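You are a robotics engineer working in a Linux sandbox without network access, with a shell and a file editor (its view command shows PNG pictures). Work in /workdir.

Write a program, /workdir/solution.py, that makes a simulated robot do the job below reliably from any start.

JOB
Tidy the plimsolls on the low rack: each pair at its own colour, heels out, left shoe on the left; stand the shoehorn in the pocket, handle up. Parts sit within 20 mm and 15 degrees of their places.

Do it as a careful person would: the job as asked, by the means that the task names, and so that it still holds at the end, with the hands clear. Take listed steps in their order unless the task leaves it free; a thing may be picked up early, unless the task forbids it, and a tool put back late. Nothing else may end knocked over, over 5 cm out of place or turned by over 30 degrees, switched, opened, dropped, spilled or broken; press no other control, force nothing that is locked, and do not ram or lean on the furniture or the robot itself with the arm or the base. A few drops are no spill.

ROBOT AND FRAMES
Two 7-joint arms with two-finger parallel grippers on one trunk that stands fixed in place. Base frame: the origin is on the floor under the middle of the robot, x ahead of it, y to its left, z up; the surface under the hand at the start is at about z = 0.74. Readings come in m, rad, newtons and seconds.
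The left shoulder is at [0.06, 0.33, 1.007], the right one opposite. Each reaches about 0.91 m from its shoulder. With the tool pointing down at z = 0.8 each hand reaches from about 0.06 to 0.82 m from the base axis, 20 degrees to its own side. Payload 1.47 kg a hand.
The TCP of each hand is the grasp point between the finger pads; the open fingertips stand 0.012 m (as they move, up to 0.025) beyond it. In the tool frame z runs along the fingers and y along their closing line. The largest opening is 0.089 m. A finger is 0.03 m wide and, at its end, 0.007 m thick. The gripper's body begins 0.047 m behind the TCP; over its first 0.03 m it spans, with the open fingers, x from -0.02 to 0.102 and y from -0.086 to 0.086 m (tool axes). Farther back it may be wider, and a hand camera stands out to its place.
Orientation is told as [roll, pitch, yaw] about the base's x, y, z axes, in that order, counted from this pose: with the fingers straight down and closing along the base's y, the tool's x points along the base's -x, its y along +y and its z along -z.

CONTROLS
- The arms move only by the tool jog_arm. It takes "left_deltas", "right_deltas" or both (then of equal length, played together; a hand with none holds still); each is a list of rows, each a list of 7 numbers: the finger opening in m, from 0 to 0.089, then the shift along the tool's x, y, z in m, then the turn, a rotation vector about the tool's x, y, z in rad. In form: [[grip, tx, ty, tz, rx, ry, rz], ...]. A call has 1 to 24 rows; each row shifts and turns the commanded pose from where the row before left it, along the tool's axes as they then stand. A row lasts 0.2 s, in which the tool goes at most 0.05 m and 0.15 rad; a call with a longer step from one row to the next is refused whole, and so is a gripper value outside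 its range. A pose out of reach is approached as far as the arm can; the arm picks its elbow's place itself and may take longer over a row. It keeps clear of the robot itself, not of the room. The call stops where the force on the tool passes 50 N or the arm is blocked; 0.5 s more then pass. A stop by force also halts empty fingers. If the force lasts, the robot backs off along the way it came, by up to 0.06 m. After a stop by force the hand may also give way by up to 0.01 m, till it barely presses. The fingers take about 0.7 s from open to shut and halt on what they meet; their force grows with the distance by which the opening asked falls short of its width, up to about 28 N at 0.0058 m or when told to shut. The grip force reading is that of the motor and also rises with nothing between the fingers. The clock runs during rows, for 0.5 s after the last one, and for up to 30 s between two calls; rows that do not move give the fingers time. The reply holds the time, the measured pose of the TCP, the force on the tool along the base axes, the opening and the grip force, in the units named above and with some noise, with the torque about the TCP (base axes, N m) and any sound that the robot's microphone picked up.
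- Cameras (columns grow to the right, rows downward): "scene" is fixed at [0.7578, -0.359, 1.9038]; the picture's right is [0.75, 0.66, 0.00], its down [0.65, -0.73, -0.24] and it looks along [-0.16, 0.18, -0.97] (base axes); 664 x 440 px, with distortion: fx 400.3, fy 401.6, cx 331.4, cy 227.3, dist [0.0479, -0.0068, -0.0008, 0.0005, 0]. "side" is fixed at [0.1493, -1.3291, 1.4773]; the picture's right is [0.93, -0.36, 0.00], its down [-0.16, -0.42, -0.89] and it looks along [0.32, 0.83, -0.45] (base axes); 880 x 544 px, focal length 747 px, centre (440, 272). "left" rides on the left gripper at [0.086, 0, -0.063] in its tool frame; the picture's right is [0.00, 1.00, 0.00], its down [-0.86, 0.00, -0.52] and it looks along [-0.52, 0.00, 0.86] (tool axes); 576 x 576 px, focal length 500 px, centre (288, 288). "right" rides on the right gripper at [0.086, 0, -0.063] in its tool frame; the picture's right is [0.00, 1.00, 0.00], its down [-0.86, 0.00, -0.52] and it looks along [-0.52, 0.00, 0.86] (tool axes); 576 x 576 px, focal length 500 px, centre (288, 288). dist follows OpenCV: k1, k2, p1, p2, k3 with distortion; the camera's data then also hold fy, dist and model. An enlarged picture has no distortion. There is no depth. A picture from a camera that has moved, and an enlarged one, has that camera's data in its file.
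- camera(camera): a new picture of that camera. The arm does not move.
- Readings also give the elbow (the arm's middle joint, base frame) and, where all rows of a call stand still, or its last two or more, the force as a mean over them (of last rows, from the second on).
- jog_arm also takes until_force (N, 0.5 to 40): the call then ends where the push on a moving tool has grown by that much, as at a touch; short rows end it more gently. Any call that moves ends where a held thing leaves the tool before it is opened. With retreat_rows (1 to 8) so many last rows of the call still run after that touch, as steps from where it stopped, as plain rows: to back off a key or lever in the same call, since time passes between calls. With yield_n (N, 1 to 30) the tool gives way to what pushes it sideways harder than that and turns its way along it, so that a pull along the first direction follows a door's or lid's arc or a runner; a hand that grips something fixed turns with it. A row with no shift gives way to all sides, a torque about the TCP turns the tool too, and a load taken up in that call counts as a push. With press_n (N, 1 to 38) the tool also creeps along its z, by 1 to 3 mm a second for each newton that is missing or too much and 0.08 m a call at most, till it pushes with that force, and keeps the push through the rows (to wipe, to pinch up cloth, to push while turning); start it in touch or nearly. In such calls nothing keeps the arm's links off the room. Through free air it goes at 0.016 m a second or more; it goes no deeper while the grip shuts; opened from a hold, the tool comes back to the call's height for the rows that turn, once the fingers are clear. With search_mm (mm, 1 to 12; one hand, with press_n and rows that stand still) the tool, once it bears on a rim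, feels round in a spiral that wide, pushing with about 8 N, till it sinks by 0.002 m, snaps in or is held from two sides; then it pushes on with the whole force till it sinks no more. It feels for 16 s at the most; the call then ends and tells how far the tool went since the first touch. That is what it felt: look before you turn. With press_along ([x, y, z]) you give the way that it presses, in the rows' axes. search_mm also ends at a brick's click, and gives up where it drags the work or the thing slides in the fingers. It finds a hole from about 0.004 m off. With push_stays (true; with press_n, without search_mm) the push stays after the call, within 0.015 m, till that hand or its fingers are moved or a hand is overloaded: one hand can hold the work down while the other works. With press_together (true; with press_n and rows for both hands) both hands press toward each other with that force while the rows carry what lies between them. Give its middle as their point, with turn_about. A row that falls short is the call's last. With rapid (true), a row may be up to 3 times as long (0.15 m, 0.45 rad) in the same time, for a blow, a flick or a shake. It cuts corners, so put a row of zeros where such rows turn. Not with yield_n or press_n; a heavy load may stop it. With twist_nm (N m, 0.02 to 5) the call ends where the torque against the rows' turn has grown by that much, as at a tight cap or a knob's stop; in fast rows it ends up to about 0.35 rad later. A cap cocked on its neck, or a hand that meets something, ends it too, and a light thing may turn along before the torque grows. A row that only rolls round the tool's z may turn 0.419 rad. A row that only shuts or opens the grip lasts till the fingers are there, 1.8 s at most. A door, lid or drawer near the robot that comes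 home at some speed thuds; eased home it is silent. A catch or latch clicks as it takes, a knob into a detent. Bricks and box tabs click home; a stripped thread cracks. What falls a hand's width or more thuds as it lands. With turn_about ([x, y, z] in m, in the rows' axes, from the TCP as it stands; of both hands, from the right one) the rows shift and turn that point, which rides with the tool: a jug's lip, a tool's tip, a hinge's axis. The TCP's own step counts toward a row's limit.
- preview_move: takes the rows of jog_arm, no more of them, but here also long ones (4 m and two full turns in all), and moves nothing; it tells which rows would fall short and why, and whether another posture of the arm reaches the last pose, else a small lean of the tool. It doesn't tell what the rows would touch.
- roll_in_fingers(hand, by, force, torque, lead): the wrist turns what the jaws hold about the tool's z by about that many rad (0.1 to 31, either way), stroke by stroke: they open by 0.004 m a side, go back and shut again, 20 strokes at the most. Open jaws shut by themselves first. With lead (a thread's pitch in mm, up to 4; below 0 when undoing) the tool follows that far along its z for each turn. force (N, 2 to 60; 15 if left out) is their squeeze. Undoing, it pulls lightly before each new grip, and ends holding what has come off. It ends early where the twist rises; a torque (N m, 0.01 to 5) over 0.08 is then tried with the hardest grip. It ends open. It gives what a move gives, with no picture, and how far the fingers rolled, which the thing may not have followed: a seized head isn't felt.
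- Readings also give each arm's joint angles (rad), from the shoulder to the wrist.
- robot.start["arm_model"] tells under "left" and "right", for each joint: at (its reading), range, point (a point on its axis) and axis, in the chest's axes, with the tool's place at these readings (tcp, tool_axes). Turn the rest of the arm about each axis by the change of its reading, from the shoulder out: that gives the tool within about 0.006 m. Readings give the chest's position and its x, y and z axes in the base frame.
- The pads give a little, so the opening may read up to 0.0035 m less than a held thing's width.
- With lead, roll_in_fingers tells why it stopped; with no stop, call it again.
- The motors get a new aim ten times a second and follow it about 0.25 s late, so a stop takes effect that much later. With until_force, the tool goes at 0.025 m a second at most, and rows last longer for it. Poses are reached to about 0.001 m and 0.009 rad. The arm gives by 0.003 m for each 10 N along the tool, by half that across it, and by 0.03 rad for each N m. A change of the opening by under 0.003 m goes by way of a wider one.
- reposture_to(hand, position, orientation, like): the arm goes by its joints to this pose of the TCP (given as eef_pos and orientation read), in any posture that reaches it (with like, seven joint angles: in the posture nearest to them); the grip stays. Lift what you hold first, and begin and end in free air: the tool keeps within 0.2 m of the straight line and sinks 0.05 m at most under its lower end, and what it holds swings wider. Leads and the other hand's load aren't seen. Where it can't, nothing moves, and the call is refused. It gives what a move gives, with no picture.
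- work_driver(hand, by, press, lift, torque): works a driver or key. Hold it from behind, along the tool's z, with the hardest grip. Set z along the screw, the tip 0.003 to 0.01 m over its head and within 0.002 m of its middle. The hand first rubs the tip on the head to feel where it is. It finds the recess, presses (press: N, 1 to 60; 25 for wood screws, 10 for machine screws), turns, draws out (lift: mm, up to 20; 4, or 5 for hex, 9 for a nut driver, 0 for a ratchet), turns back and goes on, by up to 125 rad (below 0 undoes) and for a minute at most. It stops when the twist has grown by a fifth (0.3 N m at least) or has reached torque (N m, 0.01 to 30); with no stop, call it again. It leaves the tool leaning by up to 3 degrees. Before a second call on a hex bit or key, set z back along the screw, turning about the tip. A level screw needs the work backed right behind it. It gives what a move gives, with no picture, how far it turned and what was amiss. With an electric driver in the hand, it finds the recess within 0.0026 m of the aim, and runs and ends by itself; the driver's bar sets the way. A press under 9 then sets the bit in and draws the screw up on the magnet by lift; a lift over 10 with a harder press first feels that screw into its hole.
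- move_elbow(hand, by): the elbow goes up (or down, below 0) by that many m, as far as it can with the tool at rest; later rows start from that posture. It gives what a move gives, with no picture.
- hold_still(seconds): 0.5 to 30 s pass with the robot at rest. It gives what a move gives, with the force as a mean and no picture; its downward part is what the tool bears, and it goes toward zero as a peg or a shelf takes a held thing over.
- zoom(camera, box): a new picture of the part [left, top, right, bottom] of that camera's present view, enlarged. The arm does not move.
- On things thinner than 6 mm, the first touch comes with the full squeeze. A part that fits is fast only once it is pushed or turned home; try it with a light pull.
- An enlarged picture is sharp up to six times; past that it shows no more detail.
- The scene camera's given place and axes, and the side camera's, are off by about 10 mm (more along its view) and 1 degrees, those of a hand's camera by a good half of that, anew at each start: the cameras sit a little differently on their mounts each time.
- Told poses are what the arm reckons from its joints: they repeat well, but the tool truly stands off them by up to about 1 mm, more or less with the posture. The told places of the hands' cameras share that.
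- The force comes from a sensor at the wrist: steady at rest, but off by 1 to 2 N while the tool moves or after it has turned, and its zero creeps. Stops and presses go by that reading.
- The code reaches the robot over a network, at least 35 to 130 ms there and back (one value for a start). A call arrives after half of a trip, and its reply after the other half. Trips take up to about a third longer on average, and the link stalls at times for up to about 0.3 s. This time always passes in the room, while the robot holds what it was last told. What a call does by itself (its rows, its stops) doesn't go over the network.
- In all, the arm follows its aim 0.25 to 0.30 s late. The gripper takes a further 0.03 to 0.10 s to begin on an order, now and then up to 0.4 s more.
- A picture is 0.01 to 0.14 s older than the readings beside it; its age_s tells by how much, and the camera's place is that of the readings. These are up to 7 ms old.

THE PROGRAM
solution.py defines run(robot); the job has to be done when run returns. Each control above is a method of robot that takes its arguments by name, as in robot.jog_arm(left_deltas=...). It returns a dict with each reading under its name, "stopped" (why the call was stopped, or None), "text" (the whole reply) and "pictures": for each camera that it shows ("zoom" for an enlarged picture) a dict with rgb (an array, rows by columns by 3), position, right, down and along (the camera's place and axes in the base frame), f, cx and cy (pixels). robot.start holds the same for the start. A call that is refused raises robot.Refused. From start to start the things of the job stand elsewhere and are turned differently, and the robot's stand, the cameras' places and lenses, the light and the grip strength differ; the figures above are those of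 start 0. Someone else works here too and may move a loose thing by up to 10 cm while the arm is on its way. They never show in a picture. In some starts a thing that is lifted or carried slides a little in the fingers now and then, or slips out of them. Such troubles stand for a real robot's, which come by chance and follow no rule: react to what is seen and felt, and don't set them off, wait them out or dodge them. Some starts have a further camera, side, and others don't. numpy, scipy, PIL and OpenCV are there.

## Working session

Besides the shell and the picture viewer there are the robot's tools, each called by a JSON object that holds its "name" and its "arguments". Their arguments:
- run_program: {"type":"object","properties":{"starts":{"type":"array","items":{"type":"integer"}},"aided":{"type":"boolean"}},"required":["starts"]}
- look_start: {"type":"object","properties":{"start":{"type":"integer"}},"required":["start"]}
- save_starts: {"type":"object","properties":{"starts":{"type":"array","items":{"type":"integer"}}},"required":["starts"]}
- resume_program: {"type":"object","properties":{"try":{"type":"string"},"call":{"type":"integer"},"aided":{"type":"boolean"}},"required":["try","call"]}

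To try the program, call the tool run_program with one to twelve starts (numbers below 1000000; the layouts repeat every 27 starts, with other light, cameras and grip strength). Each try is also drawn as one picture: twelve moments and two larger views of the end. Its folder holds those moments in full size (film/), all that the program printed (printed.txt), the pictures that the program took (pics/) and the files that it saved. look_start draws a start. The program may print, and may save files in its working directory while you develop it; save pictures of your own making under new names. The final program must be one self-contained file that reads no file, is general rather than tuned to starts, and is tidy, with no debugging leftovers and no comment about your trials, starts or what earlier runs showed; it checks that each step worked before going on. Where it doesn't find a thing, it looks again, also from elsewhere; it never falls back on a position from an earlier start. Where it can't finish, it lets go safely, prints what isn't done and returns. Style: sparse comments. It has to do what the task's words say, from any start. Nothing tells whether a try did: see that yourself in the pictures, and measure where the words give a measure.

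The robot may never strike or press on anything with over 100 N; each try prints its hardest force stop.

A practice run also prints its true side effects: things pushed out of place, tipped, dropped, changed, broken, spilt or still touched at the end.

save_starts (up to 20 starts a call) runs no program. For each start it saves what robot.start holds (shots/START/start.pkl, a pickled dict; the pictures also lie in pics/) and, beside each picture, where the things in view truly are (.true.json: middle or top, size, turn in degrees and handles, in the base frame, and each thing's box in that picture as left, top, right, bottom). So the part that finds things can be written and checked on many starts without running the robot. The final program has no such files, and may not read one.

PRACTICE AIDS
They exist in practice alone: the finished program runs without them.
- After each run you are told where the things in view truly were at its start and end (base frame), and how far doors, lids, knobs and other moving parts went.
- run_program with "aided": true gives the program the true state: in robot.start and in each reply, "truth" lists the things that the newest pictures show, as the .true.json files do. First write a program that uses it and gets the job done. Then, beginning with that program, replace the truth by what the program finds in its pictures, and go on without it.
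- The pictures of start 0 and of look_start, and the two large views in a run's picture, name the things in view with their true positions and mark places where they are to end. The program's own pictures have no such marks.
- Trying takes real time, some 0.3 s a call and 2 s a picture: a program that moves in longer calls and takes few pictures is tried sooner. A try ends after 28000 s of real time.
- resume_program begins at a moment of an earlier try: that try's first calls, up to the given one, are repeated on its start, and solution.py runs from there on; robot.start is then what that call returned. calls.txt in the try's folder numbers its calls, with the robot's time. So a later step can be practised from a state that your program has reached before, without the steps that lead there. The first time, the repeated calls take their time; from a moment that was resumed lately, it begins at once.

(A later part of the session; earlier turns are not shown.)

```bash
cd /workdir; cat dev/p6.py
```

```text
# ---------------------------------------------------------------- the job

BACK = 0.130  # the hands keep this side of whatever stands behind the rack
LANE = 0.175  # the middle of the bare strip in front of it
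TRIES = 8


class Job:
    def __init__(self, robot):
        self.robot = robot
        self.arms = [Arm(robot, "left"), Arm(robot, "right")]
        self.active = self.arms[1]
        self.shoes = {(colour, side): Shoe(colour, side) for colour in COLOURS for side in SLOTS}
        self.horn = Horn()
        self.things = [*self.shoes.values(), self.horn]
        self.rack_points = rack_cloud()
        self.rack = self.order = self.pocket = None
        self.site = None  # the rack's frame, turned so that x points away from the robot
        self.horn_stands = False
        self.failures = Counter()

    # ---- room to move

    def known(self, *ignored):
        return [t for t in self.things if t.pose is not None and t not in ignored]

    def travel_height(self, arm, stances):
        tops = [t.cloud()[:, 2].max() for t in self.known(arm.held) if not t.lost]
        top = max([TABLE + 0.132 + 0.05 * any(t.lost for t in self.things), *tops])
        hang = 0.042
        for stance in stances:
            hang = max(hang, stance[2] - hand_corners(tool(stance), arm.opening)[:, 2].min())
            if arm.held:
                hang = max(hang, stance[2] - apply(tool(stance) @ arm.held.grip, arm.held.points)[:, 2].min())
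        return top + hang + 0.03

    def overhang(self, pose):
        return -1 if self.site is None else local(self.site, hand_corners(pose, WIDE))[:, 0].max() - BACK

    def route(self, arm, start, end):
        """Up, across and down to `end`, bent where room, reach or the table's edge demand it."""
        height = self.travel_height(arm, np.linspace(start, end, 4))
        way = steps_between(raised(start, height), raised(end, height), 0.03 if arm.held else 0.046)
        for stance in way[:-1] if arm.held else ():
            load = apply(tool(stance) @ arm.held.grip, arm.held.middle)
            stance[:3] -= self.site[:3, 0] * min(local(self.site, load)[0] + LANE, 0)
        for stance in way[:-1] if end[2] >= height else way:
            if self.overhang(tool(stance)) > 0:
                stance[:3] -= self.site[:3, 0] * self.overhang(tool(stance))
            stance[:2] -= unit(arm.wrist(tool(stance))[:2]) * 1.2 * max(arm.stretch(tool(stance)) - STRETCH, 0)
        way = [raised(start, height)] * int(start[2] < height - 0.004) + way
        if arm.held is self.horn and not any(shoe.lost for shoe in self.shoes.values()):
            way = self.lowered(way, self.horn)
        return way + [end]

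    def lowered(self, way, thing):
        """That way with the held thing as low as leaves room round it and the hand."""
        cloud = self.obstacles(thing)
        tree = KDTree(cloud)

        def has_room(stance):
            load = apply(tool(stance) @ thing.grip, thing.points[::5])
            return (np.vstack([load, hand_corners(tool(stance), 0.03)])[:, 2].min() > TABLE + 0.05
                    and hand_gap(tool(stance), 0.03, cloud) > 0.015 and tree.query(load)[0].min() > 0.035)

        drops = [next(d for d in itertools.count(0, 0.01) if not has_room(shifted(stance, -(d + 0.01) * UP)))
                 for stance in way]
        return [shifted(stance, -drop * UP) for stance, drop in zip(way, minimum_filter1d(np.float64(drops), 5))]

    def above(self, arm, stance):
        clear = backed(stance, 0.06)
        return raised(clear, self.travel_height(arm, [clear]))

    def travel(self, arm, stance):
        if arm.move(*self.route(arm, arm.stance, stance)):
            return True
        self.park(arm, straighten=True)
        return arm.move(*self.route(arm, arm.stance, stance))

    def park(self, arm, straighten=False):
        straighten |= arm.cramped()
        if norm(arm.stance[:3] - arm.rest) > 0.02:
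            twist = np.clip(arm.stance[3] - arm.azimuth(tool(arm.stance)), 60, 300)
            stance = np.r_[arm.rest, heading(arm.rest - arm.shoulder) + twist, 0, 0]
            straighten |= not arm.move(*self.route(arm, arm.stance, stance))
        if straighten or arm.cramped():
            arm.straighten()

    def use(self, arm):
        self.park(self.arms[arm is self.arms[0]])
        if arm.cramped():
            self.park(arm)
        self.active = arm
        return arm

    def arm_near(self, point):
        return self.use(self.arms[int(point[1] + 0.06 * self.active.side < 0)])

    # ---- looking

    def look_at(self, arm, target, yaw, pitch, distance):
        """A picture of the target, from as near the asked direction as room and reach allow."""
        options = []
        for lean, roll in grid(range(-30, 31, 5), range(-30, 31, 5)):
            pose = frame(target, heading(self.site[:, 0]) + yaw, pitch + lean, roll) @ DOWN
            pose = pose @ frame(-LENS - distance * GAZE)
            excess = max(arm.stretch(pose) - 0.62, 0) + 3 * max(self.overhang(pose), 0)
            options.append((np.hypot(lean, roll) + 3000 * excess, pose))
        pose = min(options, key=lambda o: o[0])[1]
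        stance = min(arm.windings(pose), key=lambda w: 2 * w[0] + abs(w[1][3] - arm.stance[3]))[1]
        stance = shifted(stance, -self.site[:3, 0] * max(self.overhang(pose), 0))
        arm.opening = WIDE
        self.travel(arm, raised(stance, self.travel_height(arm, [stance])))
        return arm.look()

    def scene(self, parked=True):
        for arm in self.arms if parked else ():
            self.park(arm)
        return View(self.robot.camera(camera="scene")["pictures"]["scene"])

    def set_rack(self, rack):
        self.rack = rack
        self.site = rack @ frame(yaw=0 if rack[0, 0] > 0 else 180)
        self.pocket = None

    def survey(self):
        """Find the rack, true up the hand cameras, and read the cards and the shoes."""
        scenes = [self.scene(parked=False), self.scene()]
        self.site = max(map(rough_rack, scenes), key=lambda found: found[0])[1]
        views = {arm: [] for arm in self.arms}
        for shift in (0, 0.05, -0.05):
            mounts = []
            for arm in self.arms:
                self.use(arm)
                inner, outer = 0.13 * arm.side - self.site[1, 3] / 2, 0.40 * arm.side
                middle = (inner + outer) / 2
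                for along, yaw, pitch in ((inner, 20, 8), (outer, 30, 8), (middle, 90, 30),
                                          (inner, 180, 20), (outer, 180, 20), (middle, 270, 25)):
                    target = apply(self.site, [-0.02, along + shift, 0.07])
                    views[arm].append(self.look_at(arm, target, yaw * arm.side, pitch, 0.32))
                mounts.append(calibrate(views[arm]))
            seen = sum(views.values(), [])
            cards = all(mount is not None for mount in mounts) and read_cards(seen)
            if cards:
                break
        else:
            raise Stuck("the rack's cards could not be read")
        for arm, mount in zip(self.arms, mounts):
            arm.mount = mount
        self.set_rack(cards[0])
        self.order = cards[1]
        for shoe in self.shoes.values():
            self.settle(shoe, seen)
        self.find(self.horn, [spot for view in scenes[::-1] + seen for spot in purple_patches(view, self.site)])

    def sightings(self, view):
        """Shoes whose labels show them standing flat: pose and misfit of each."""
        found = {}
        for letter in view.letters:
            shoe = self.shoes.get((letter.around, letter.side))
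            if shoe and letter.paper == "white" and tilt(-view.rays(letter.at)) < 45:
                pose, misfit = min((shoe.pose_from(view, letter, level) for level in (TABLE, TABLE + BARS)),
                                   key=lambda fit: fit[1])
                x, y, z = local(self.rack, pose[:3, 3])
                borne = (z > BARS / 2) == (abs(x) < BOARD and abs(y) < HOOP[0])
                if borne and misfit < 0.11 and view.shows(apply(pose, LABELS[shoe.side][0]), 25):
                    found[shoe] = pose, misfit
        return found

    def settle(self, shoe, views):
        """Accept a shoe as standing flat where two views agree on it."""
        seen = sorted(filter(None, (self.sightings(view).get(shoe) for view in views)), key=lambda fit: fit[1])
        for (a, _), (b, _) in itertools.combinations(seen, 2):
            if within(a, b, 0.005, 5):
                shoe.found(a, flat=True)
                return True
        return False

    def observe(self, view):
        """Bring the standing shoes up to date; gives those that the view confirms."""
        confirmed = []
        for shoe, (pose, misfit) in self.sightings(view).items():
            if shoe.lost or not shoe.flat or any(within(pose, t.pose, 0.015, 20) for t in self.known(shoe)):
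                continue
            if misfit < 0.05 or not within(pose, shoe.pose, 0.006, 5):
                shoe.pose = pose
            confirmed.append(shoe)
        return confirmed

    def matcher(self, thing, views):
        decoys = [t.cloud() for t in self.known(thing) if t.colour == thing.colour and not t.lost]
        if thing.colour in self.order:
            along = card_middle(self.order.index(thing.colour)) + np.array([-0.08, 0.08])
            card = apply(self.rack, grid([BOARD], along, [0.059, 0.125]))
            decoys.append(card)
        return Matcher(thing, views, decoys)

    def examine(self, thing, spot):
        """Look at a spot from three sides; where the thing seems to lie nearby, look there."""
        for _ in range(3):
            arm, views = self.arm_near(spot), []
            for yaw in (90, 180, 270) if arm.stance[3] < 180 else (270, 180, 90):
                views.append(self.look_at(arm, spot, yaw, 15, 0.31))
                self.observe(views[-1])
                if thing is not self.horn and self.settle(thing, views):
                    return True
            pose, likeness = self.matcher(thing, views).search(spot)
            centre = apply(pose, thing.middle)
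            if likeness > 0.52 and norm(centre - spot) < 0.06:
                thing.matched(pose)
                return True
            if likeness < 0.42 or norm(centre - spot) < 0.01:
                break
            spot = centre
        return False

    def places_to_search(self, thing, hints):
        yield from sorted(hints, key=lambda spot: norm(spot - self.site[:3, 3]) // 0.6)
        if thing.pose is not None:
            yield np.r_[thing.centre()[:2], TABLE + 0.06]
        if thing is self.horn:
            yield from purple_patches(self.scene(), self.site)
        sweep = apply(self.site, grid([-0.1], np.linspace(-0.55, 0.55, 5), [0.05]))
        yield from sorted(sweep, key=lambda spot: norm(spot - self.active.stance[:3]))

    def find(self, thing, hints=()):
        searched = []
        for spot in self.places_to_search(thing, hints):
            if all(norm(spot - other) > 0.06 for other in searched):
                if self.examine(thing, spot):
                    return True
                searched.append(spot)
        thing.pose = None
        thing.misses += TRIES // 2
        return False

    def confirm(self, thing, arm):
        """Whether the arm's camera shows the thing where it is thought to be."""
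        view, before = arm.look(), thing.pose
        if thing in self.observe(view):
            return within(before, thing.pose, 0.010, 8)
        part = arm.sees(view, thing.cloud())
        if part.sum() < 40:
            return True
        shifts = grid(*[np.linspace(-0.024, 0.024, 13)] * 2, [0])
        scores = Matcher(thing, [view], part=part).scores([frame(shift) @ thing.pose for shift in shifts])
        lenience = 0.03 + 0.05 * min(thing.misses, 3)
        return scores[norm(shifts) < 0.0095].max() + lenience >= max(scores.max(), 0.5)

    # ---- planning

    def home(self, shoe):
        return self.rack @ frame([-0.002, card_middle(self.order.index(shoe.colour)) + SLOTS[shoe.side], BARS])

    def in_pocket(self, lift, aside, yaw=0, pitch=0):
        pocket = POCKET if self.pocket is None else self.pocket
        foot = frame([*pocket[:2], POCKET_FLOOR + lift], 90 * np.sign(pocket[1]), -90)
        return self.rack @ foot @ frame([0, 0, aside], yaw, pitch) @ frame([0.0875, 0, 0])

    def at_home(self, shoe):
        slack = (0.007, 5) if shoe.placings < 3 else (0.014, 10)
        return not shoe.lost and not shoe.fell and within(shoe.pose, self.home(shoe), *slack)

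    def in_the_way(self, thing, pose, gap):
        outline = KDTree(apply(pose, thing.points)[:, :2])
        return [t for t in self.known(thing)
                if norm(t.centre() - pose[:3, 3]) < 0.25 and outline.query(t.cloud()[:, :2])[0].min() < gap]

    def obstacles(self, *ignored):
        return np.vstack([apply(self.rack, self.rack_points), *(t.cloud() for t in self.known(*ignored))])

    def stances(self, pose, opening, cloud):
        """Each arm's ways of bringing its open hand to this pose: cost, arm, stance."""
        lean = tilt(-pose[:, 2])
        if lean > 56 or self.overhang(pose) > 0:
            return []
        out = way_out(pose)
        lift = max(TABLE + 0.002 - hand_corners(pose, opening)[:, 2].min(), 0) / out[2]
        if lift > opening / 3:
            return []
        pose = frame(lift * out) @ pose
        gap = min(hand_gap(frame(d * out) @ pose, opening, cloud) for d in (0, 0.04))
        if gap < -0.001:
            return []
        cost = 4000 * lift + 20000 * max(0.005 - gap, 0) + lean / 2
        high = frame(0.06 * out + UP * max(TABLE + 0.15 - pose[2, 3], 0.02)) @ pose
        found = []
        for arm in self.arms:
            stretch = max(arm.stretch(pose), arm.stretch(high))
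            if stretch < STRETCH and norm(arm.wrist(pose)[:2]) > 0.2:
                reach = 100 * stretch + 3000 * max(stretch - 0.58, 0)
                found += [(cost + reach + winding, arm, stance) for winding, stance in arm.windings(pose)]
        return found

    def picks(self, thing, pose, grasps):
        cloud = self.obstacles(thing)
        cloud = cloud[norm(cloud - pose[:3, 3]) < 0.3]
        picks = [(grasp, self.stances(pose @ grasp.pose, grasp.opening, cloud)) for grasp in grasps]
        return [pick for pick in picks if pick[1]]

    def best_move(self, thing, picks, goal, gone=()):
        cloud = self.obstacles(thing, *gone)
        cloud = cloud[norm(cloud - goal[:3, 3]) < 0.3]
        moves = []
        for grasp, starts in picks:
            ends = self.stances(goal @ grasp.settled, grasp.opening, cloud)
            for (to_pick, arm, pick), (to_place, same, place) in itertools.product(starts, ends):
                if arm is same:
                    cost = grasp.cost + to_pick + to_place + abs(place[3] - pick[3]) / 2
                    cost += 150 * self.failures[thing, arm, grasp.key] + 40 * self.failures[thing, arm]
                    moves.append(Move(cost, thing, arm, grasp, pick, place, goal))
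< truncated lines 312-347 >
...   move = first(map(self.table_move, sorted(neighbours, key=lambda t: norm(t.centre() - thing.centre()))))
        if move:
            thing.hemmed = thing.lost = True
            thing.misses += 1
        return move

    def next_shoe_move(self):
        todo = [s for s in self.shoes.values() if not s.lost and not self.at_home(s) and s.misses < TRIES]
        awkward = sorted((s for s in todo if s.hemmed or not s.flat), key=lambda s: -s.centre()[2])
        return (first(map(self.table_move, awkward)) or first(map(self.clearing_move, awkward))
                or self.sorting_move(todo) or first(map(self.clearing_move, todo)))

    def sorting_move(self, todo):
        direct = {shoe: self.final_move(shoe, shoe.pose) for shoe in todo if shoe.flat}
        blockers = {shoe: self.in_the_way(shoe, self.home(shoe), 0.001) for shoe in direct}
        ready = [move for shoe, move in direct.items() if move and not blockers[shoe]]
        if ready:
            return min(ready, key=lambda m: m.cost / 10 + 100 * (m.arm is not self.active) + 4000 * m.pick[2])
        relayed = [shoe for shoe in direct if not blockers[shoe]]
        blocking = sorted((t for t in self.things if t.misses < TRIES and any(t in b for b in blockers.values())),
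                          key=lambda t: (t not in direct, direct.get(t) is not None))
        options = [(thing, True) for thing in relayed + blocking[:3]] + [(thing, False) for thing in blocking]
        return first(itertools.starmap(self.table_move, options))

    # ---- handling

    def perform(self, move):
        arm, thing = self.use(move.arm), move.thing
        try:
            done = self.within_reach(move) and self.pick_up(move) and self.deliver(move)
            if arm.held:
                self.put_back(move)
        except Slipped:
            thing.pose, thing.lost, thing.fell = tool(arm.stance) @ thing.grip, True, True
            arm.held = None
            arm.fingers(move.grasp.opening)
            arm.move(shifted(arm.stance, 0.03 * UP))
            return
        if not done:
            thing.misses += 1
            self.failures.update([(thing, arm), (thing, arm, move.grasp.key)])

    def within_reach(self, move):
        arm = move.arm
        start, end = self.above(arm, move.pick), self.above(arm, move.place)
        for last_try in (False, True):
            if arm.can_move([*self.route(arm, arm.stance, start), move.pick, start,
                             *self.route(arm, start, end), move.place]):
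                return True
            if not last_try:
                self.park(arm, straighten=True)
        return False

    def pick_up(self, move):
        arm, thing, planned = move.arm, move.thing, move.thing.pose
        arm.opening = move.grasp.opening
        if not self.travel(arm, self.above(arm, move.pick)):
            return False
        if not self.confirm(thing, arm):
            thing.lost = thing.pose is planned
            return False
        pick = stance_of(thing.pose @ np.linalg.inv(planned) @ tool(move.pick), move.pick[3])
        feel = 0.006 if thing is self.horn and thing.flat else 0
        if arm.move(backed(pick, 0.06), step=0.03):
            if not arm.move(backed(pick, -feel), step=0.004, until_force=3 if feel else 6):
                arm.move(backed(arm.stance, 0.001 if feel else 0.003))
        if norm(arm.stance[:3] - pick[:3]) < (0.006 if feel else 0.012) and self.confirm(thing, arm):
            hand = tool(arm.stance)
            arm.fingers(0)
            if 0.012 < arm.width < move.grasp.opening - 0.003:
                thing.grip = np.linalg.inv(move.grasp.settled) @ move.grasp.pose @ np.linalg.inv(hand) @ thing.pose
                arm.held = thing
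                if thing is self.horn:
                    thing.measure(arm.view)
                if feel and tilt(way_out(hand)) > 8:  # a slanted pinch is weak: drag it into the open first
                    arm.move(shifted(arm.stance, 0.03 * unit(way_out(hand) * [1, 1, 0.05])), step=0.006)
                arm.move(backed(arm.stance, 0.06), step=0.02)
                return True
            arm.fingers(move.grasp.opening)
        arm.move(backed(arm.stance, 0.06), step=0.02)
        thing.lost = True
        return False

    def deliver(self, move):
        if move.thing is not self.horn:
            return self.set_down(move)
        return self.insert(move) if tilt(move.goal[:, 0]) < 45 else self.lay_horn(move)

    def levelled(self, move):
        """The stance that makes up for a shoe's slide in the fingers, as far as there is room."""
        arm, shoe = move.arm, move.thing
        shoe.grip = np.linalg.inv(move.grasp.settled)
        slide = shoe.slide(arm.look(), tool(arm.stance), arm.width)
        shoe.grip = swung(slide) @ shoe.grip
        for share in (1, 0.75, 0.5, 0.25) if abs(slide[2]) > 10 else ():
            pose = tool(move.place) @ np.linalg.inv(swung(slide * [1, 1, share]))
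            for _, same, stance in self.stances(pose, move.grasp.opening, self.obstacles(shoe)):
                if same is arm and abs(stance[3] - move.place[3]) < 90:
                    return stance
        return shifted(move.place, -slide[0] * tool(move.place)[:3, 0])

    def lower(self, arm, stance):
        """Go down till the held thing touches; tells whether that came no sooner than expected."""
        arm.move(shifted(stance, 0.065 * UP), step=0.025)
        arm.move(shifted(stance, -(0.003 if arm.held.flat else 0.012) * UP), step=0.005, until_force=4)
        return arm.stance[2] < stance[2] + 0.018

    def release(self, arm, opening, grounded):
        thing, arm.held = arm.held, None
        thing.pose, thing.lost = tool(arm.stance) @ thing.grip, True
        thing.fell, thing.hemmed = not grounded, False
        arm.fingers(opening)
        arm.move(backed(arm.stance, 0.06), step=0.02)

    def lay_horn(self, move):
        if not self.travel(move.arm, shifted(move.place, 0.065 * UP)):
            return False
        self.release(move.arm, move.grasp.opening, self.lower(move.arm, move.place))
        return True

    def set_down(self, move):
        arm, shoe = move.arm, move.thing
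        if not self.travel(arm, self.above(arm, move.place)):
            return False
        homeward = within(move.goal, self.home(shoe), 0.001, 1)
        grounded = self.lower(arm, self.levelled(move))
        if not grounded:
            for other in self.in_the_way(shoe, move.goal, 0.11):
                other.lost = True
            if homeward:
                self.set_aside(move)
                return False
        self.release(arm, move.grasp.opening, grounded)
        shoe.placings += homeward
        if grounded and tilt(move.goal[:, 2]) < 5:
            shoe.found(move.goal, flat=True)
            arm.move(self.above(arm, move.place), step=0.03)
            shoe.lost = not self.confirm(shoe, arm) and shoe.pose is move.goal
        return True

    def set_aside(self, move):
        """Take a shoe that would not go down in its place to the table instead."""
        arm, shoe = move.arm, move.thing
        arm.move(shifted(arm.stance, 0.04 * UP), step=0.01)
        shoe.pose = move.goal
        detour = self.table_move(shoe, picks=[(move.grasp, [(0, arm, move.place)])])
        if detour:
            self.set_down(detour)

    def put_back(self, move):
        self.travel(move.arm, self.above(move.arm, move.pick))
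        self.release(move.arm, move.grasp.opening, self.lower(move.arm, move.pick))

    # ---- the shoehorn

    def locate_pocket(self):
        for end, pitch in itertools.product((1, -1), (33, 40)):
            expected = POCKET * [1, end, 1]
            spot = apply(self.rack, expected)
            view = self.look_at(self.arm_near(spot), spot, 90 * np.sign(local(self.site, spot)[1]), pitch, 0.26)
            self.pocket = find_pocket(view, self.rack, expected)
            if self.pocket is not None:
                return
        raise Stuck("the pocket was not found")

    def insert(self, move):
        arm, horn = move.arm, self.horn
        outward = self.rack[:3, 1] * np.sign(self.pocket[1])
        beside = shifted(move.place, 0.045 * UP - LANE * self.site[:3, 0])
        arm.move(*self.route(arm, arm.stance, beside))
        if not self.travel(arm, shifted(move.place, 0.135 * UP)):
            return False
        for nudge in (0, 0.004, -0.004, 0.008, -0.008):
            if not horn.regauge(arm.look(), tool(arm.stance)):
                return False
            seat = shifted(stance_of(move.goal @ np.linalg.inv(horn.grip), move.place[3]), nudge * outward)
            if not within(tool(seat), tool(move.place), 0.035, 15):
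                return False
            seat = raised(seat, move.place[2])
            arm.move(shifted(seat, 0.125 * UP), step=0.02)
            rim = [shifted(seat, height * UP) for height in np.arange(0.068, 0.045, -0.002)]
            if arm.move(*rim, shifted(seat, 0.025 * UP), step=0.01, until_force=3) and self.blade_in_pocket(arm.look()):
                arm.move(shifted(seat, -0.005 * UP), step=0.002, until_force=2.5)
                horn.found(move.goal, flat=False)
                self.ease_off(arm)
                return self.horn_stands
            arm.move(raised(arm.stance, seat[2] + 0.135), step=0.02)
        return False

    def ease_off(self, arm):
        """Let go of the standing shoehorn in two steps; if it tips or twists, set it straight again."""
        arm.held, seat, upright = None, arm.stance, self.in_pocket(0, 0)
        clear = shifted(seat, -0.06 * tool(seat)[:3, 2])
        for tries_left in range(4, -1, -1):
            arm.fingers(arm.width + 0.005, rows=8)
            arm.fingers(0.06, rows=10)
            arm.move(clear, step=0.02)
            self.check_horn()
            twist, _, lean = error = Rotation.from_matrix(
                upright[:3, :3].T @ self.horn.pose[:3, :3]).as_rotvec(degrees=True)
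            if norm(error) < 11 - tries_left or not tries_left or not self.horn_stands:
                return
            arm.opening = 0.06
            if not (self.travel(self.use(arm), clear) and arm.move(seat, step=0.005, until_force=5)):
                return
            arm.fingers(0)
            if abs(lean) > 5:
                seat = shifted(seat, -0.003 * np.sign(lean) * upright[:3, 1])
            untwist = upright @ frame(roll=-np.clip(twist, -18, 18)) @ np.linalg.inv(upright)
            arm.move(stance_of(untwist @ tool(seat), seat[3]), step=0.002)

    def blade_in_pocket(self, view):
        """The blade must show in the pocket's mouth, and pass behind the rack's hoop."""
        across = grid(np.linspace(-0.004, 0.004, 5), [-0.002, 0, 0.002], [0])
        hoop = [self.pocket[0], HOOP[0] * np.sign(self.pocket[1]), HOOP[1]]
        pixels = view.pixels(apply(self.rack, [self.pocket + across, hoop + across]))
        in_mouth, on_hoop = sample(view.maps["purple"], pixels, 0).mean(1)
        return in_mouth > 80 and on_hoop < 200

    def check_horn(self):
        """Look from two sides for a handle that stands out of the pocket at the right height."""
        spot = apply(self.rack, self.pocket + [0, 0, 0.06])
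        arm, end = self.arm_near(spot), np.sign(local(self.site, spot)[1])
        views = [self.look_at(arm, spot, yaw * end, -5, 0.25) for yaw in (90, 30)]
        matcher = Matcher(self.horn, views, part=self.horn.points[:, 0] > 0.03)
        leans = grid([-0.004, 0, 0.004], np.arange(-12, 13, 1.5), np.arange(-12, 13, 1.5))
        seated, proud = (matcher.scores([self.in_pocket(lift, *lean) for lean in leans]) for lift in (0, 0.02))
        self.horn_stands = seated.max() > max(proud.max(), 0.68)
        self.horn.lost = not self.horn_stands
        if self.horn_stands:
            pose = self.in_pocket(0, *leans[seated.argmax()])
            self.horn.pose = pose @ frame(roll=ring_twist(views, pose))

    # ---- the steps

    def sort_shoes(self):
        for _ in range(70):
            for thing in self.things:
                if thing.lost and thing.misses < TRIES:
                    self.find(thing)
            move = self.next_shoe_move()
            if not move:
                return
            self.perform(move)

    def inspect(self):
        """Look along the whole rack; tells whether every shoe is in its place."""
        views = []
        for along in self.active.side * CARD_PITCH * np.array([2.25, 0.75, -0.75, -2.25]):
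            spot = apply(self.site, [0, along, 0.08])
            views.append(self.look_at(self.arm_near(spot), spot, 180, 28, 0.31))
        cards = read_cards(views, self.order)
        if cards and not within(cards[0], self.rack, 0.005, 0.6):
            self.set_rack(cards[0])
        confirmed = [shoe for view in views for shoe in self.observe(view)]
        for shoe in self.shoes.values():
            if shoe not in confirmed and shoe.misses < TRIES:
                shoe.lost = True
                self.find(shoe)
        return all(map(self.at_home, self.shoes.values()))

    def stand_horn(self):
        horn = self.horn
        if self.pocket is None:
            self.locate_pocket()
        if self.horn_stands:
            self.check_horn()
        for _ in range(2 * TRIES):
            if self.horn_stands or horn.misses >= TRIES or not self.find(horn):
                return
            if tilt(horn.pose[:, 0]) < 15 and norm(horn.centre() - self.in_pocket(0, 0)[:3, 3]) < 0.011:
                self.horn_stands = True
                return
            move = horn.flat and self.final_move(horn, horn.pose) or self.table_move(horn) or self.clearing_move(horn)
            if not move:
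                return
            self.perform(move)

    def work(self):
        self.survey()
        for _ in range(3):
            for _ in range(3):
                self.sort_shoes()
                if self.inspect():
                    break
            self.stand_horn()
            if self.inspect() and self.horn_stands:
                return

    def let_go(self, arm):
        """Set down what the hand holds on whatever lies below it."""
        with suppress(Slipped):
            arm.move(shifted(arm.stance, UP * (TABLE - arm.stance[2])), step=0.01, until_force=4)
        arm.held.lost, arm.held = True, None
        arm.fingers(min(arm.width + 0.03, WIDE))

    def finish(self):
        for arm in self.arms:
            with suppress(self.robot.Refused):
                if arm.held:
                    self.let_go(arm)
                self.park(arm)
        undone = [s.name for s in self.shoes.values() if s.lost or not within(s.pose, self.home(s), 0.017, 13)]
        undone += [self.horn.name] * (not self.horn_stands)
        print("Not in place: " + ", ".join(undone) if undone else "All plimsolls and the shoehorn are in place.")


def run(robot):
    job = Job(robot)
    try:
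        job.work()
    except (Stuck, robot.Refused) as problem:
        print("Stopped:", problem)
    job.finish()
```

```bash
cd /workdir; grep -n '209' runs/027_start14980/trace.txt | head; head -5 runs/027_start14980/trace.txt | cut -c1-200; cat dev/dbg.py
```

```text
217:  379 #209     jog_ l 1 [0.535 0.118 0.789] [-89.   4.  30.] j [ 1.   0.4 -0.6  2.3 -1.   0.1  3. ] w 0.0314 F [-2.5, 0.9, 3.5] stopped in row 1 (left hand): the force on the tool passed its limit at 50 N (the readings
218:  379 #209 !! STOP stopped in row 1 (left hand): the force on the tool passed its limit at 50 N (the readings
    3 #2     jog_ l 13 [0.3   0.5   1.061] [95.  0.  0.] j [ 0.5 -0.9 -0.7  2.3 -0.5  1.7 -1.5] w 0.0888 F [1.2, -0.2, -0.9] 
    7 #3     jog_ r 13 [ 0.299 -0.501  1.061] [-95.  -0.  -0.] j [ 0.1 -0.7 -0.5  2.3 -0.3  1.5 -1.8] w 0.0888 F [0.7, -0.1, -0.2] 
   10 #5     jog_ l 11 [0.583 0.172 1.03 ] [20.  8.  0.] j [ 1.   0.5 -1.   1.4  0.5  1.6 -2.8] w 0.0888 F [0.4, 0.1, -0.2] 
   13 #7     jog_ l 9 [0.586 0.496 1.029] [30.  8.  0.] j [ 0.1  0.4 -0.5  1.3  0.2  1.6 -3.1] w 0.0888 F [0.6, -0.2, -0.7] 
   16 #9     jog_ l 9 [0.63  0.392 1.032] [90. 30.  0.] j [ 0.   0.5 -0.5  1.3  0.7  1.6 -2. ] w 0.0888 F [1.4, -0.3, -1.3] 


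# ================= practice-only tracing
import time as _time, traceback as _tb
np.set_printoptions(precision=3, suppress=True, linewidth=220)
_F = open("trace.txt", "w"); _T0 = _time.time(); _S = dict(t=0, n=0, truth=None); _EV = []
INJECT = 0; _RN = np.random.default_rng()
def _log(*a): print("%5.0f #%d" % (_S["t"], _S["n"]), *a, file=_F, flush=True)
def _ev(*a): _log("!!", *a); _EV.append("#%d " % _S["n"] + " ".join(map(str, a)))
def _p(P): return "None" if P is None else "%s y%.0f t%.0f" % (P[:3, 3].round(3), heading(P[:, 0]), tilt(P[:, 2]))
def _true(thing):
    c = [t for t in _S["truth"] or [] if t["name"] == ("shoehorn" if thing.name == "shoehorn" else thing.colour + " plimsoll")]
    if not c or thing.pose is None: return str([(t["centre"], t["yaw"], t["tilt"]) for t in c])
    t = min(c, key=lambda t: norm(t["centre"] - thing.centre()))
    return "true %s y%s t%s d%s" % (t["centre"], t["yaw"], t["tilt"], ((thing.centre() - t["centre"]) * 1000).round())
class _R:
    def __init__(s, r): s.r = r; s.start = r.start; s.Refused = r.Refused
    def __getattr__(s, n):
        def f(**k):
            key = "left_deltas" if "left_deltas" in k else "right_deltas"
            if INJECT and n == "jog_arm" and k[key][0][0] == 0 and len(k[key]) > 2 and "until_force" not in k and _RN.random() < INJECT and not _S.get("busy"):
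                _S["busy"] = 1; rows = k[key][:_RN.integers(1, len(k[key]) + 1)]; _ev("INJECT", len(rows), len(k[key])); _N["inject"] += 1
                f(**{key: rows}); f(**{key: [[.06] + [0] * 6] * 6}); r = f(**{key: [[.001] + [0] * 6]}); _S["busy"] = 0
                return r
            _S["n"] += 1
            try: r = getattr(s.r, n)(**k)
            except s.Refused as e: _ev("REFUSED", n, str(e)[:150]); raise
            _S["t"] = r.get("time", _S["t"])
            if n == "camera": _S["truth"] = r.get("truth"); return r
            x = {a: b for a, b in r.items() if "short" in a or "reach" in a}
            if n == "preview_move":
                if any("fall short" in a for a in x): _ev("preview", str(list(x.values()))[:110]); _log(r["text"][:600])
                return r
            h = k.get("hand") or ("left" if "left_deltas" in k else "right")
            if x: _ev("short", str(list(x.values()))[:110])
            _log("   ", n[:4], h[0], len(k.get(h + "_deltas", [])), np.array(r[h + "_eef_pos"]), np.degrees(r[h + "_orientation"])[::-1].round(), "j", np.round(r[h + "_joint angles"], 1), "w", r[h + "_width"], "F", r[h + "_force"], (r["stopped"] or "")[:90])
            if r["stopped"] and "as was asked" not in r["stopped"]: _ev("STOP", r["stopped"][:90])
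            return r
        return f
def _wrap(cls, name, after=None, before=None):
    f = getattr(cls, name)
    def g(self, *a, **k):
        if before: before(self, *a)
        r = f(self, *a, **k)
        if after: after(self, r, *a)
        return r
    setattr(cls, name, g)
_N = Counter()
def _mv(j, m):
    _N["moves"] += 1
    _log("MOVE", m.thing.name, m.arm.name, np.array(m.grasp.key), "cost %.0f" % m.cost, _p(np.linalg.inv(j.site) @ m.thing.pose), "->", _p(np.linalg.inv(j.site) @ m.goal), "real %.0f" % (_time.time() - _T0))
_wrap(Job, "perform", before=_mv)
_wrap(Arm, "straighten", before=lambda a: _N.update(["straighten"]))
_wrap(Job, "survey", after=lambda j, r: _log("SURVEY", _p(j.rack), j.order, [(a.mount * 1000).round(1) for a in j.arms], "lost", [t.name for t in j.things if t.lost]))
_wrap(Job, "find", after=lambda j, r, t, *a: (_log if t is j.horn and r and t.flat else _ev)("find", t.name, r, "flat" if t.flat else "askew", _p(None if t.pose is None else np.linalg.inv(j.site) @ t.pose), _true(t)[-22:]))
_wrap(Matcher, "search", after=lambda m, r, n: _log("  search", m.thing.name, n, _p(r[0]), round(r[1], 2)))
_wrap(Matcher, "scores", after=lambda m, r, n: _S.update(sc="mid %.2f max %.2f@%d" % (r[len(r) // 2], r.max(), r.argmax())) or len(r) > 500 and _log("   scores", _S["sc"]))
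_wrap(Job, "confirm", before=lambda *a: _S.update(sc="label"), after=lambda j, r, t, a: (_log if r else _ev)("  confirm", t.name, r, _true(t), _S["sc"]))
_wrap(Job, "pick_up", after=lambda j, r, m: r or _ev("pick failed", m.thing.name))
_wrap(Job, "set_down", after=lambda j, r, m: (_log if r and (m.thing is j.horn or not m.thing.lost and within(m.goal, m.thing.pose, .007, 5)) else _ev)("  set", m.thing.name, r, "lost" * int(m.thing.lost), _p(np.linalg.inv(m.goal) @ m.thing.pose), _true(m.thing)[-22:]))
_wrap(Shoe, "slide", after=lambda s, r, *a: (_ev if norm(r / [.008, .01, 10]) > 1 else _log)("  slide", s.name, (r * [1000, 1000, 1]).round(1)))
_wrap(Job, "lower", after=lambda j, r, a, s: (_log if r else _ev)("  lower", r, round(1000 * (a.stance[2] - s[2]))))
def _rg(h, r, v, hand):
    P = h.pose; h.pose = hand @ h.grip; d = np.linalg.inv(_S["grip"]) @ h.grip
    (_log if r and within(d, np.eye(4), .001, .5) else _ev)("  regauge", r, _p(d), _true(h)); h.pose = P
_wrap(Horn, "regauge", before=lambda h, *a: _S.update(grip=h.grip), after=_rg)
_wrap(Job, "blade_in_pocket", after=lambda j, r, v: (_log if r else _ev)("  blade in", r))
_wrap(Job, "check_horn", after=lambda j, r: (_log if j.horn_stands else _ev)("  horn stands", j.horn_stands, _true(j.horn)))
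_wrap(Job, "locate_pocket", after=lambda j, r: _log("  pocket", j.pocket * 1000))
_wrap(Job, "inspect", after=lambda j, r: (_log if r else _ev)("INSPECT", r))
_run = run
def run(robot):
    try: _run(_R(robot))
    except Exception: print(_tb.format_exc()[-900:]); _log(_tb.format_exc())
    print(dict(_N), "real %.0f" % (_time.time() - _T0), "events", len(_EV))
```

```bash
cd /workdir; sed -n '178,245p' runs/027_start14980/trace.txt | cut -c1-260; sed -n '310,349p' dev/p6.py; grep -n '^ *20[5-9]\|^ *21[0-2]' runs/027_start14980/calls.txt | cut -c1-400
```

```text
  321 #174   set pink R plimsoll True  [ 0.001 -0.001  0.   ] y-0 t0 -1.0 t0 d[ 1.  1. -4.]
  321 #174 MOVE green R plimsoll left [ -0.014  -0.003   0.042 180.     18.      0.   ] cost 156 [-0.     0.39   0.045] y2 t0 -> [-0.002 -0.126  0.045] y0 t0 real 412
  321 #175 !! SWING 20
  324 #176     jog_ l 9 [0.665 0.528 0.945] [-178.   -2.   -0.] j [-0.4  0.6  0.2  1.2 -0.1  1.3 -0.2] w 0.064 F [0.0, -0.5, 0.2] 
  324 #177   confirm green R plimsoll True true [0.674, 0.532, 0.819] y2.0 t0 d[-0.  0. -4.] label
  326 #178     jog_ l 2 [0.663 0.529 0.888] [-178.   -2.   -0.] j [-0.5  0.7  0.2  1.3 -0.2  1.2 -0.2] w 0.064 F [0.0, -0.1, 0.3] 
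  329 #179     jog_ l 16 [0.663 0.529 0.828] [-178.   -2.    0.] j [-0.5  0.7  0.2  1.4 -0.2  1.1 -0.2] w 0.064 F [0.0, 0.3, -0.2] 
  329 #180   confirm green R plimsoll True true [0.674, 0.532, 0.819] y2.0 t0 d[-0.  0. -4.] label
  331 #181     jog_ l 1 [0.664 0.529 0.831] [-178.   -2.    0.] j [-0.5  0.7  0.2  1.4 -0.2  1.1 -0.2] w 0.0307 F [-0.7, -0.6, 4.2] 
  333 #182     jog_ l 3 [0.664 0.529 0.889] [-178.   -2.    0.] j [-0.5  0.7  0.2  1.3 -0.2  1.2 -0.2] w 0.0307 F [-0.1, 0.0, -1.0] 
  334 #183     jog_ l 2 [0.663 0.529 0.945] [-178.   -2.   -0.] j [-0.5  0.7  0.2  1.2 -0.1  1.3 -0.2] w 0.0307 F [0.1, 0.5, -1.3] 
  339 #184     jog_ l 20 [0.66  0.013 0.945] [-180.   18.    0.] j [ 0.3  0.6  0.4  1.4 -0.4  0.9  0.8] w 0.0307 F [-0.4, 0.0, -1.1] 
  339 #185 !!   slide green R plimsoll [ 1.1 -0.1 19.4]
  340 #186     jog_ l 3 [0.661 0.013 0.893] [180.   4.   0.] j [ 0.3  0.8  0.4  1.1 -0.3  1.2  0.6] w 0.0307 F [-0.3, 0.5, -1.2] 
  344 #187     jog_ l 14 [0.662 0.014 0.834] [180.   4.   0.] j [ 0.3  0.9  0.4  1.2 -0.3  1.1  0.7] w 0.0307 F [-0.1, 0.0, -1.1] stopped in row 14 (left hand): the force on the tool changed by as much as was asked; the 
  344 #187   lower True 7
  345 #188     jog_ l 1 [0.662 0.014 0.835] [180.   4.   0.] j [ 0.3  0.9  0.4  1.2 -0.3  1.1  0.7] w 0.0636 F [-0.1, 0.0, 0.0] 
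  346 #189     jog_ l 3 [0.661 0.013 0.895] [180.   4.   0.] j [ 0.3  0.8  0.4  1.1 -0.3  1.2  0.6] w 0.0636 F [-0.2, -0.1, -0.2] 
  348 #190     jog_ l 2 [0.659 0.014 0.944] [-180.   18.   -0.] j [ 0.3  0.6  0.3  1.5 -0.4  0.9  0.8] w 0.0636 F [0.0, -0.1, 0.0] 
  348 #191   confirm green R plimsoll True true [0.675, 0.016, 0.819] y-2.0 t0 d[ 0.  1. -4.] label
  348 #191   set green R plimsoll True  [ 0.002 -0.     0.   ] y-2 t0 -2.0 t0 d[ 0.  1. -4.]
  348 #191 MOVE yellow R plimsoll left [ -0.014  -0.003   0.042 180.      8.      0.   ] cost 157 [-0.175 -0.05   0.   ] y90 t0 -> [-0.002  0.39   0.045] y0 t0 real 448
  348 #192 !! SWING 20
  352 #193     jog_ l 13 [0.503 0.081 0.944] [-90. -12.  -0.] j [0.2 0.1 0.2 2.  0.2 0.9 1.9] w 0.0636 F [-0.4, 0.1, 0.1] 
  352 #194   confirm yellow R plimsoll True true [0.5, 0.091, 0.774] y90.0 t0 d[-1.  1. -4.] mid 0.61 max 0.76@96
  354 #195     jog_ l 4 [0.502 0.081 0.842] [-90. -12.  -0.] j [0.3 0.2 0.2 2.2 0.2 0.7 1.9] w 0.0636 F [-0.4, -0.1, 0.0] 
  358 #196     jog_ l 15 [0.502 0.08  0.782] [-90. -12.  -0.] j [0.3 0.4 0.2 2.2 0.2 0.5 1.8] w 0.0636 F [0.0, -0.1, 0.2] 
  358 #197 !!   confirm yellow R plimsoll False true [0.542, 0.136, 0.774] y89.0 t0 d[-43. -44.  -4.] mid 0.18 max 0.30@137
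  359 #198     jog_ l 3 [0.502 0.081 0.843] [-90. -12.   0.] j [0.3 0.2 0.2 2.2 0.2 0.7 1.9] w 0.0636 F [-0.2, -0.3, -0.2] 
  359 #198 !! pick failed yellow R plimsoll
  362 #199     jog_ l 9 [0.499 0.11  1.015] [-90.  15.  -0.] j [ 0.4  0.2  0.2  1.7 -0.3  1.4  2.2] w 0.0888 F [-0.4, -0.2, 0.3] 
  365 #201     jog_ l 12 [0.518 0.092 1.014] [-180.   15.   -0.] j [ 0.3 -0.   0.2  2.  -0.2  0.9  0.6] w 0.0888 F [0.3, 0.3, -0.1] 
  365 #202 !! find yellow R plimsoll True flat [-0.133 -0.007  0.   ] y88 t0 88.0 t0 d[-1.  1. -4.]
  365 #202 MOVE yellow R plimsoll left [ -0.014   0.006   0.044 180.      5.    -30.   ] cost 363 [-0.133 -0.007  0.   ] y88 t0 -> [-0.175  0.15   0.   ] y90 t0 real 468
  371 #204     jog_ l 16 [0.504 0.12  0.944] [-89.   4.  30.] j [ 0.1 -0.1  0.4  2.4 -0.6  0.5  2.5] w 0.0755 F [0.2, 0.0, 0.0] 
  371 #205   confirm yellow R plimsoll True true [0.542, 0.134, 0.774] y88.0 t0 d[-1.  0. -4.] label
  373 #206     jog_ l 4 [0.506 0.121 0.837] [-88.   4.  30.] j [ 0.2  0.1  0.3  2.4 -1.1  0.4  3.1] w 0.0755 F [-0.1, -0.2, 0.1] 
  377 #207     jog_ l 16 [0.536 0.12  0.783] [-89.   5.  30.] j [ 1.   0.4 -0.6  2.3 -1.   0.1  3.1] w 0.0755 F [0.1, -0.1, 0.1] 
  377 #208   confirm yellow R plimsoll True true [0.542, 0.134, 0.774] y88.0 t0 d[ 1.  1. -4.] label
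  379 #209     jog_ l 1 [0.535 0.118 0.789] [-89.   4.  30.] j [ 1.   0.4 -0.6  2.3 -1.   0.1  3. ] w 0.0314 F [-2.5, 0.9, 3.5] stopped in row 1 (left hand): the force on the tool passed its limit at 50 N (the readings
  379 #209 !! STOP stopped in row 1 (left hand): the force on the tool passed its limit at 50 N (the readings
  380 #210     jog_ l 3 [0.506 0.119 0.84 ] [-89.   4.  30.] j [ 1.1  0.2 -0.6  2.4 -1.   0.3  2.9] w 0.0296 F [0.0, 0.1, -1.0] 
  383 #211     jog_ l 10 [0.48  0.277 0.947] [-89.   5.  13.] j [ 1.  -0.4 -0.8  2.4 -0.6  0.9  2.2] w 0.0296 F [0.2, 0.1, -0.7] 
  383 #212   slide yellow R plimsoll [ 4.2  1.1 -4.7]
  384 #213     jog_ l 4 [0.493 0.273 0.848] [-89.   5.  13.] j [ 1.1 -0.  -0.9  2.5 -0.4  0.5  2. ] w 0.0296 F [-0.2, 0.0, -0.6] 
  387 #214     jog_ l 14 [0.492 0.273 0.797] [-89.   5.  13.] j [ 1.1  0.2 -0.9  2.6  0.   0.3  1.8] w 0.0296 F [-0.4, 0.9, 0.5] stopped in row 12 (left hand): the force on the tool changed by as much as was asked; the 
  387 #214   lower True 14
  388 #215     jog_ l 1 [0.493 0.274 0.797] [-89.   5.  13.] j [ 1.1  0.2 -0.9  2.6  0.   0.3  1.8] w 0.0747 F [0.1, 0.2, -0.2] 
  390 #216     jog_ l 3 [0.479 0.274 0.856] [-89.   5.  13.] j [ 1.2 -0.2 -1.   2.5 -0.5  0.5  2.2] w 0.0747 F [0.2, 0.0, -0.3] 
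  391 #217     jog_ l 3 [0.48  0.277 0.944] [-89.   5.  13.] j [ 1.1 -0.4 -0.9  2.4 -0.6  0.9  2.2] w 0.0747 F [-0.1, 0.1, -0.1] 
  391 #218   confirm yellow R plimsoll True true [0.496, 0.29, 0.774] y91.0 t0 d[-0. -0. -4.] label
  391 #218   set yellow R plimsoll True  [-0.002  0.002  0.   ] y2 t0 91.0 t0 d[-0. -0. -4.]
  391 #218 MOVE yellow R plimsoll left [ -0.012  -0.001   0.045 180.      8.     -8.   ] cost 221 [-0.177  0.148  0.   ] y92 t0 -> [-0.002  0.39   0.045] y0 t0 real 500
  391 #219 !! SWING 42
  394 #220     jog_ l 7 [0.49  0.285 0.944] [-94. -34.   9.] j [ 1.3 -0.8 -1.4  2.4 -0.3  0.8  1.7] w 0.0599 F [0.1, -0.1, -0.5] 
  394 #221   confirm yellow R plimsoll True true [0.496, 0.29, 0.774] y91.0 t0 d[-0. -0. -4.] mid 0.80 max 0.80@83
  396 #222     jog_ l 4 [0.489 0.286 0.843] [-94. -34.  10.] j [ 1.5 -0.8 -1.7  2.5 -0.3  0.6  1.6] w 0.0599 F [0.2, -0.1, -0.6] 
  400 #223     jog_ l 16 [0.498 0.286 0.782] [-93. -34.   9.] j [ 1.7 -0.8 -1.9  2.4 -0.4  0.4  1.6] w 0.0599 F [-0.3, -0.2, 0.1] 
  400 #224   confirm yellow R plimsoll True true [0.496, 0.29, 0.774] y91.0 t0 d[-0. -0. -4.] mid 0.42 max 0.50@94
  402 #225     jog_ l 1 [0.499 0.286 0.784] [-94. -34.  10.] j [ 1.7 -0.8 -1.9  2.4 -0.4  0.4  1.6] w 0.0311 F [-1.5, 1.4, 6.0] 
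  403 #226     jog_ l 3 [0.49  0.286 0.842] [-93. -34.  10.] j [ 1.5 -0.8 -1.7  2.5 -0.3  0.6  1.6] w 0.0311 F [-0.1, -0.1, -0.8] 
  404 #227     jog_ l 3 [0.489 0.286 0.944] [-94. -33.  10.] j [ 1.3 -0.8 -1.3  2.4 -0.2  0.8  1.7] w 0.0311 F [-0.1, 0.6, -1.0] 
  408 #228     jog_ l 16 [0.66  0.538 0.945] [-179.    8.    8.] j [ 1.9 -1.  -1.7  1.4 -0.9  1.4  0.1] w 0.0311 F [0.3, 0.0, -0.9] 
  408 #229   slide yellow R plimsoll [0. 0. 0.]
  409 #230     jog_ l 3 [0.659 0.532 0.896] [-179.    8.    8.] j [ 1.9 -1.1 -1.8  1.5 -1.   1.3  0.1] w 0.0311 F [0.0, -0.1, -1.0] 
  412 #231     jog_ l 14 [0.659 0.532 0.853] [-179.    8.    8.] j [ 1.9 -1.2 -1.8  1.5 -1.   1.2  0.2] w 0.0311 F [-0.3, -0.2, -0.8] stopped in row 11 (left hand): the force on the tool changed by as much as was asked; the 
  412 #231 !!   lower False 23
  414 #232     jog_ l 5 [0.66  0.531 0.894] [-179.    8.    8.] j [ 1.9 -1.1 -1.8  1.5 -1.   1.3  0.1] w 0.0311 F [-0.1, -0.2, -1.1] 
                    cost += 150 * self.failures[thing, arm, grasp.key] + 40 * self.failures[thing, arm]
                    moves.append(Move(cost, thing, arm, grasp, pick, place, goal))
        return min(moves, key=lambda move: move.cost, default=None)

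    def final_move(self, thing, pose):
        """The move that takes a thing from this pose to its place once that is vacant."""
        picks = self.picks(thing, pose, final_grasps(thing))
        if thing is not self.horn:
            home = self.home(thing)
            return self.best_move(thing, picks, home, self.in_the_way(thing, home, 0.002))
        return self.best_move(thing, picks, self.in_pocket(0.004, 0.001))

    def table_move(self, thing, must_lead_on=False, picks=None):
        """A move to a bare spot of the table, if possible one from which the thing can go to its place."""
        picks = picks or self.picks(thing, thing.pose, any_grasps(thing))
        picks.sort(key=lambda p: p[0].cost + min(cost + 150 * self.failures[thing, arm, p[0].key]
                                                 for cost, arm, _ in p[1]))
        target = apply(self.rack, POCKET) if thing is self.horn else self.home(thing)[:3, 3]
        near_side = local(self.site, apply(self.rack, [BOARD, 0, 0]))[0] < 0
        lane = LANE + max(0.025 * near_side, 0.015 * (not thing.flat))
        moves = []
        for along, yaw in grid(np.arange(-0.5, 0.51, 0.05), [90, -90]) if picks else ():
            spot = thing.lying(self.site @ frame([-lane, along, 0], yaw))
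            if self.in_the_way(thing, spot, 0.04):
                continue
            found = [(extra, self.best_move(thing, picks[:14], goal)) for extra, goal in thing.releases(spot)]
            found = [(move.cost + extra, move) for extra, move in found if move]
            onward = found and self.final_move(thing, spot)
            if onward or not must_lead_on:
                detour = norm(spot[:3, 3] - thing.centre()) + norm(spot[:3, 3] - target)
                extra = 300 * detour + (onward.cost if onward else 1500) + 60 * thing.misses * RNG.random()
                moves += [(cost + extra, move) for cost, move in found]
        return min(moves, key=lambda m: m[0])[1] if moves else None

    def clearing_move(self, thing):
        """A move that takes away a neighbour, to give the fingers room."""
        neighbours = [t for t in self.in_the_way(thing, thing.pose, 0.06) if not (t is self.horn and self.horn_stands)]
        move = first(map(self.table_move, sorted(neighbours, key=lambda t: norm(t.centre() - thing.centre()))))
        if move:
            thing.hemmed = thing.lost = True
205:205 371.5 s camera
206:206 373.0 s jog_arm
207:207 376.8 s jog_arm
208:208 376.8 s camera
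209:209 378.6 s jog_arm
210:210 380.0 s jog_arm
211:211 382.6 s jog_arm
212:212 382.6 s camera
```

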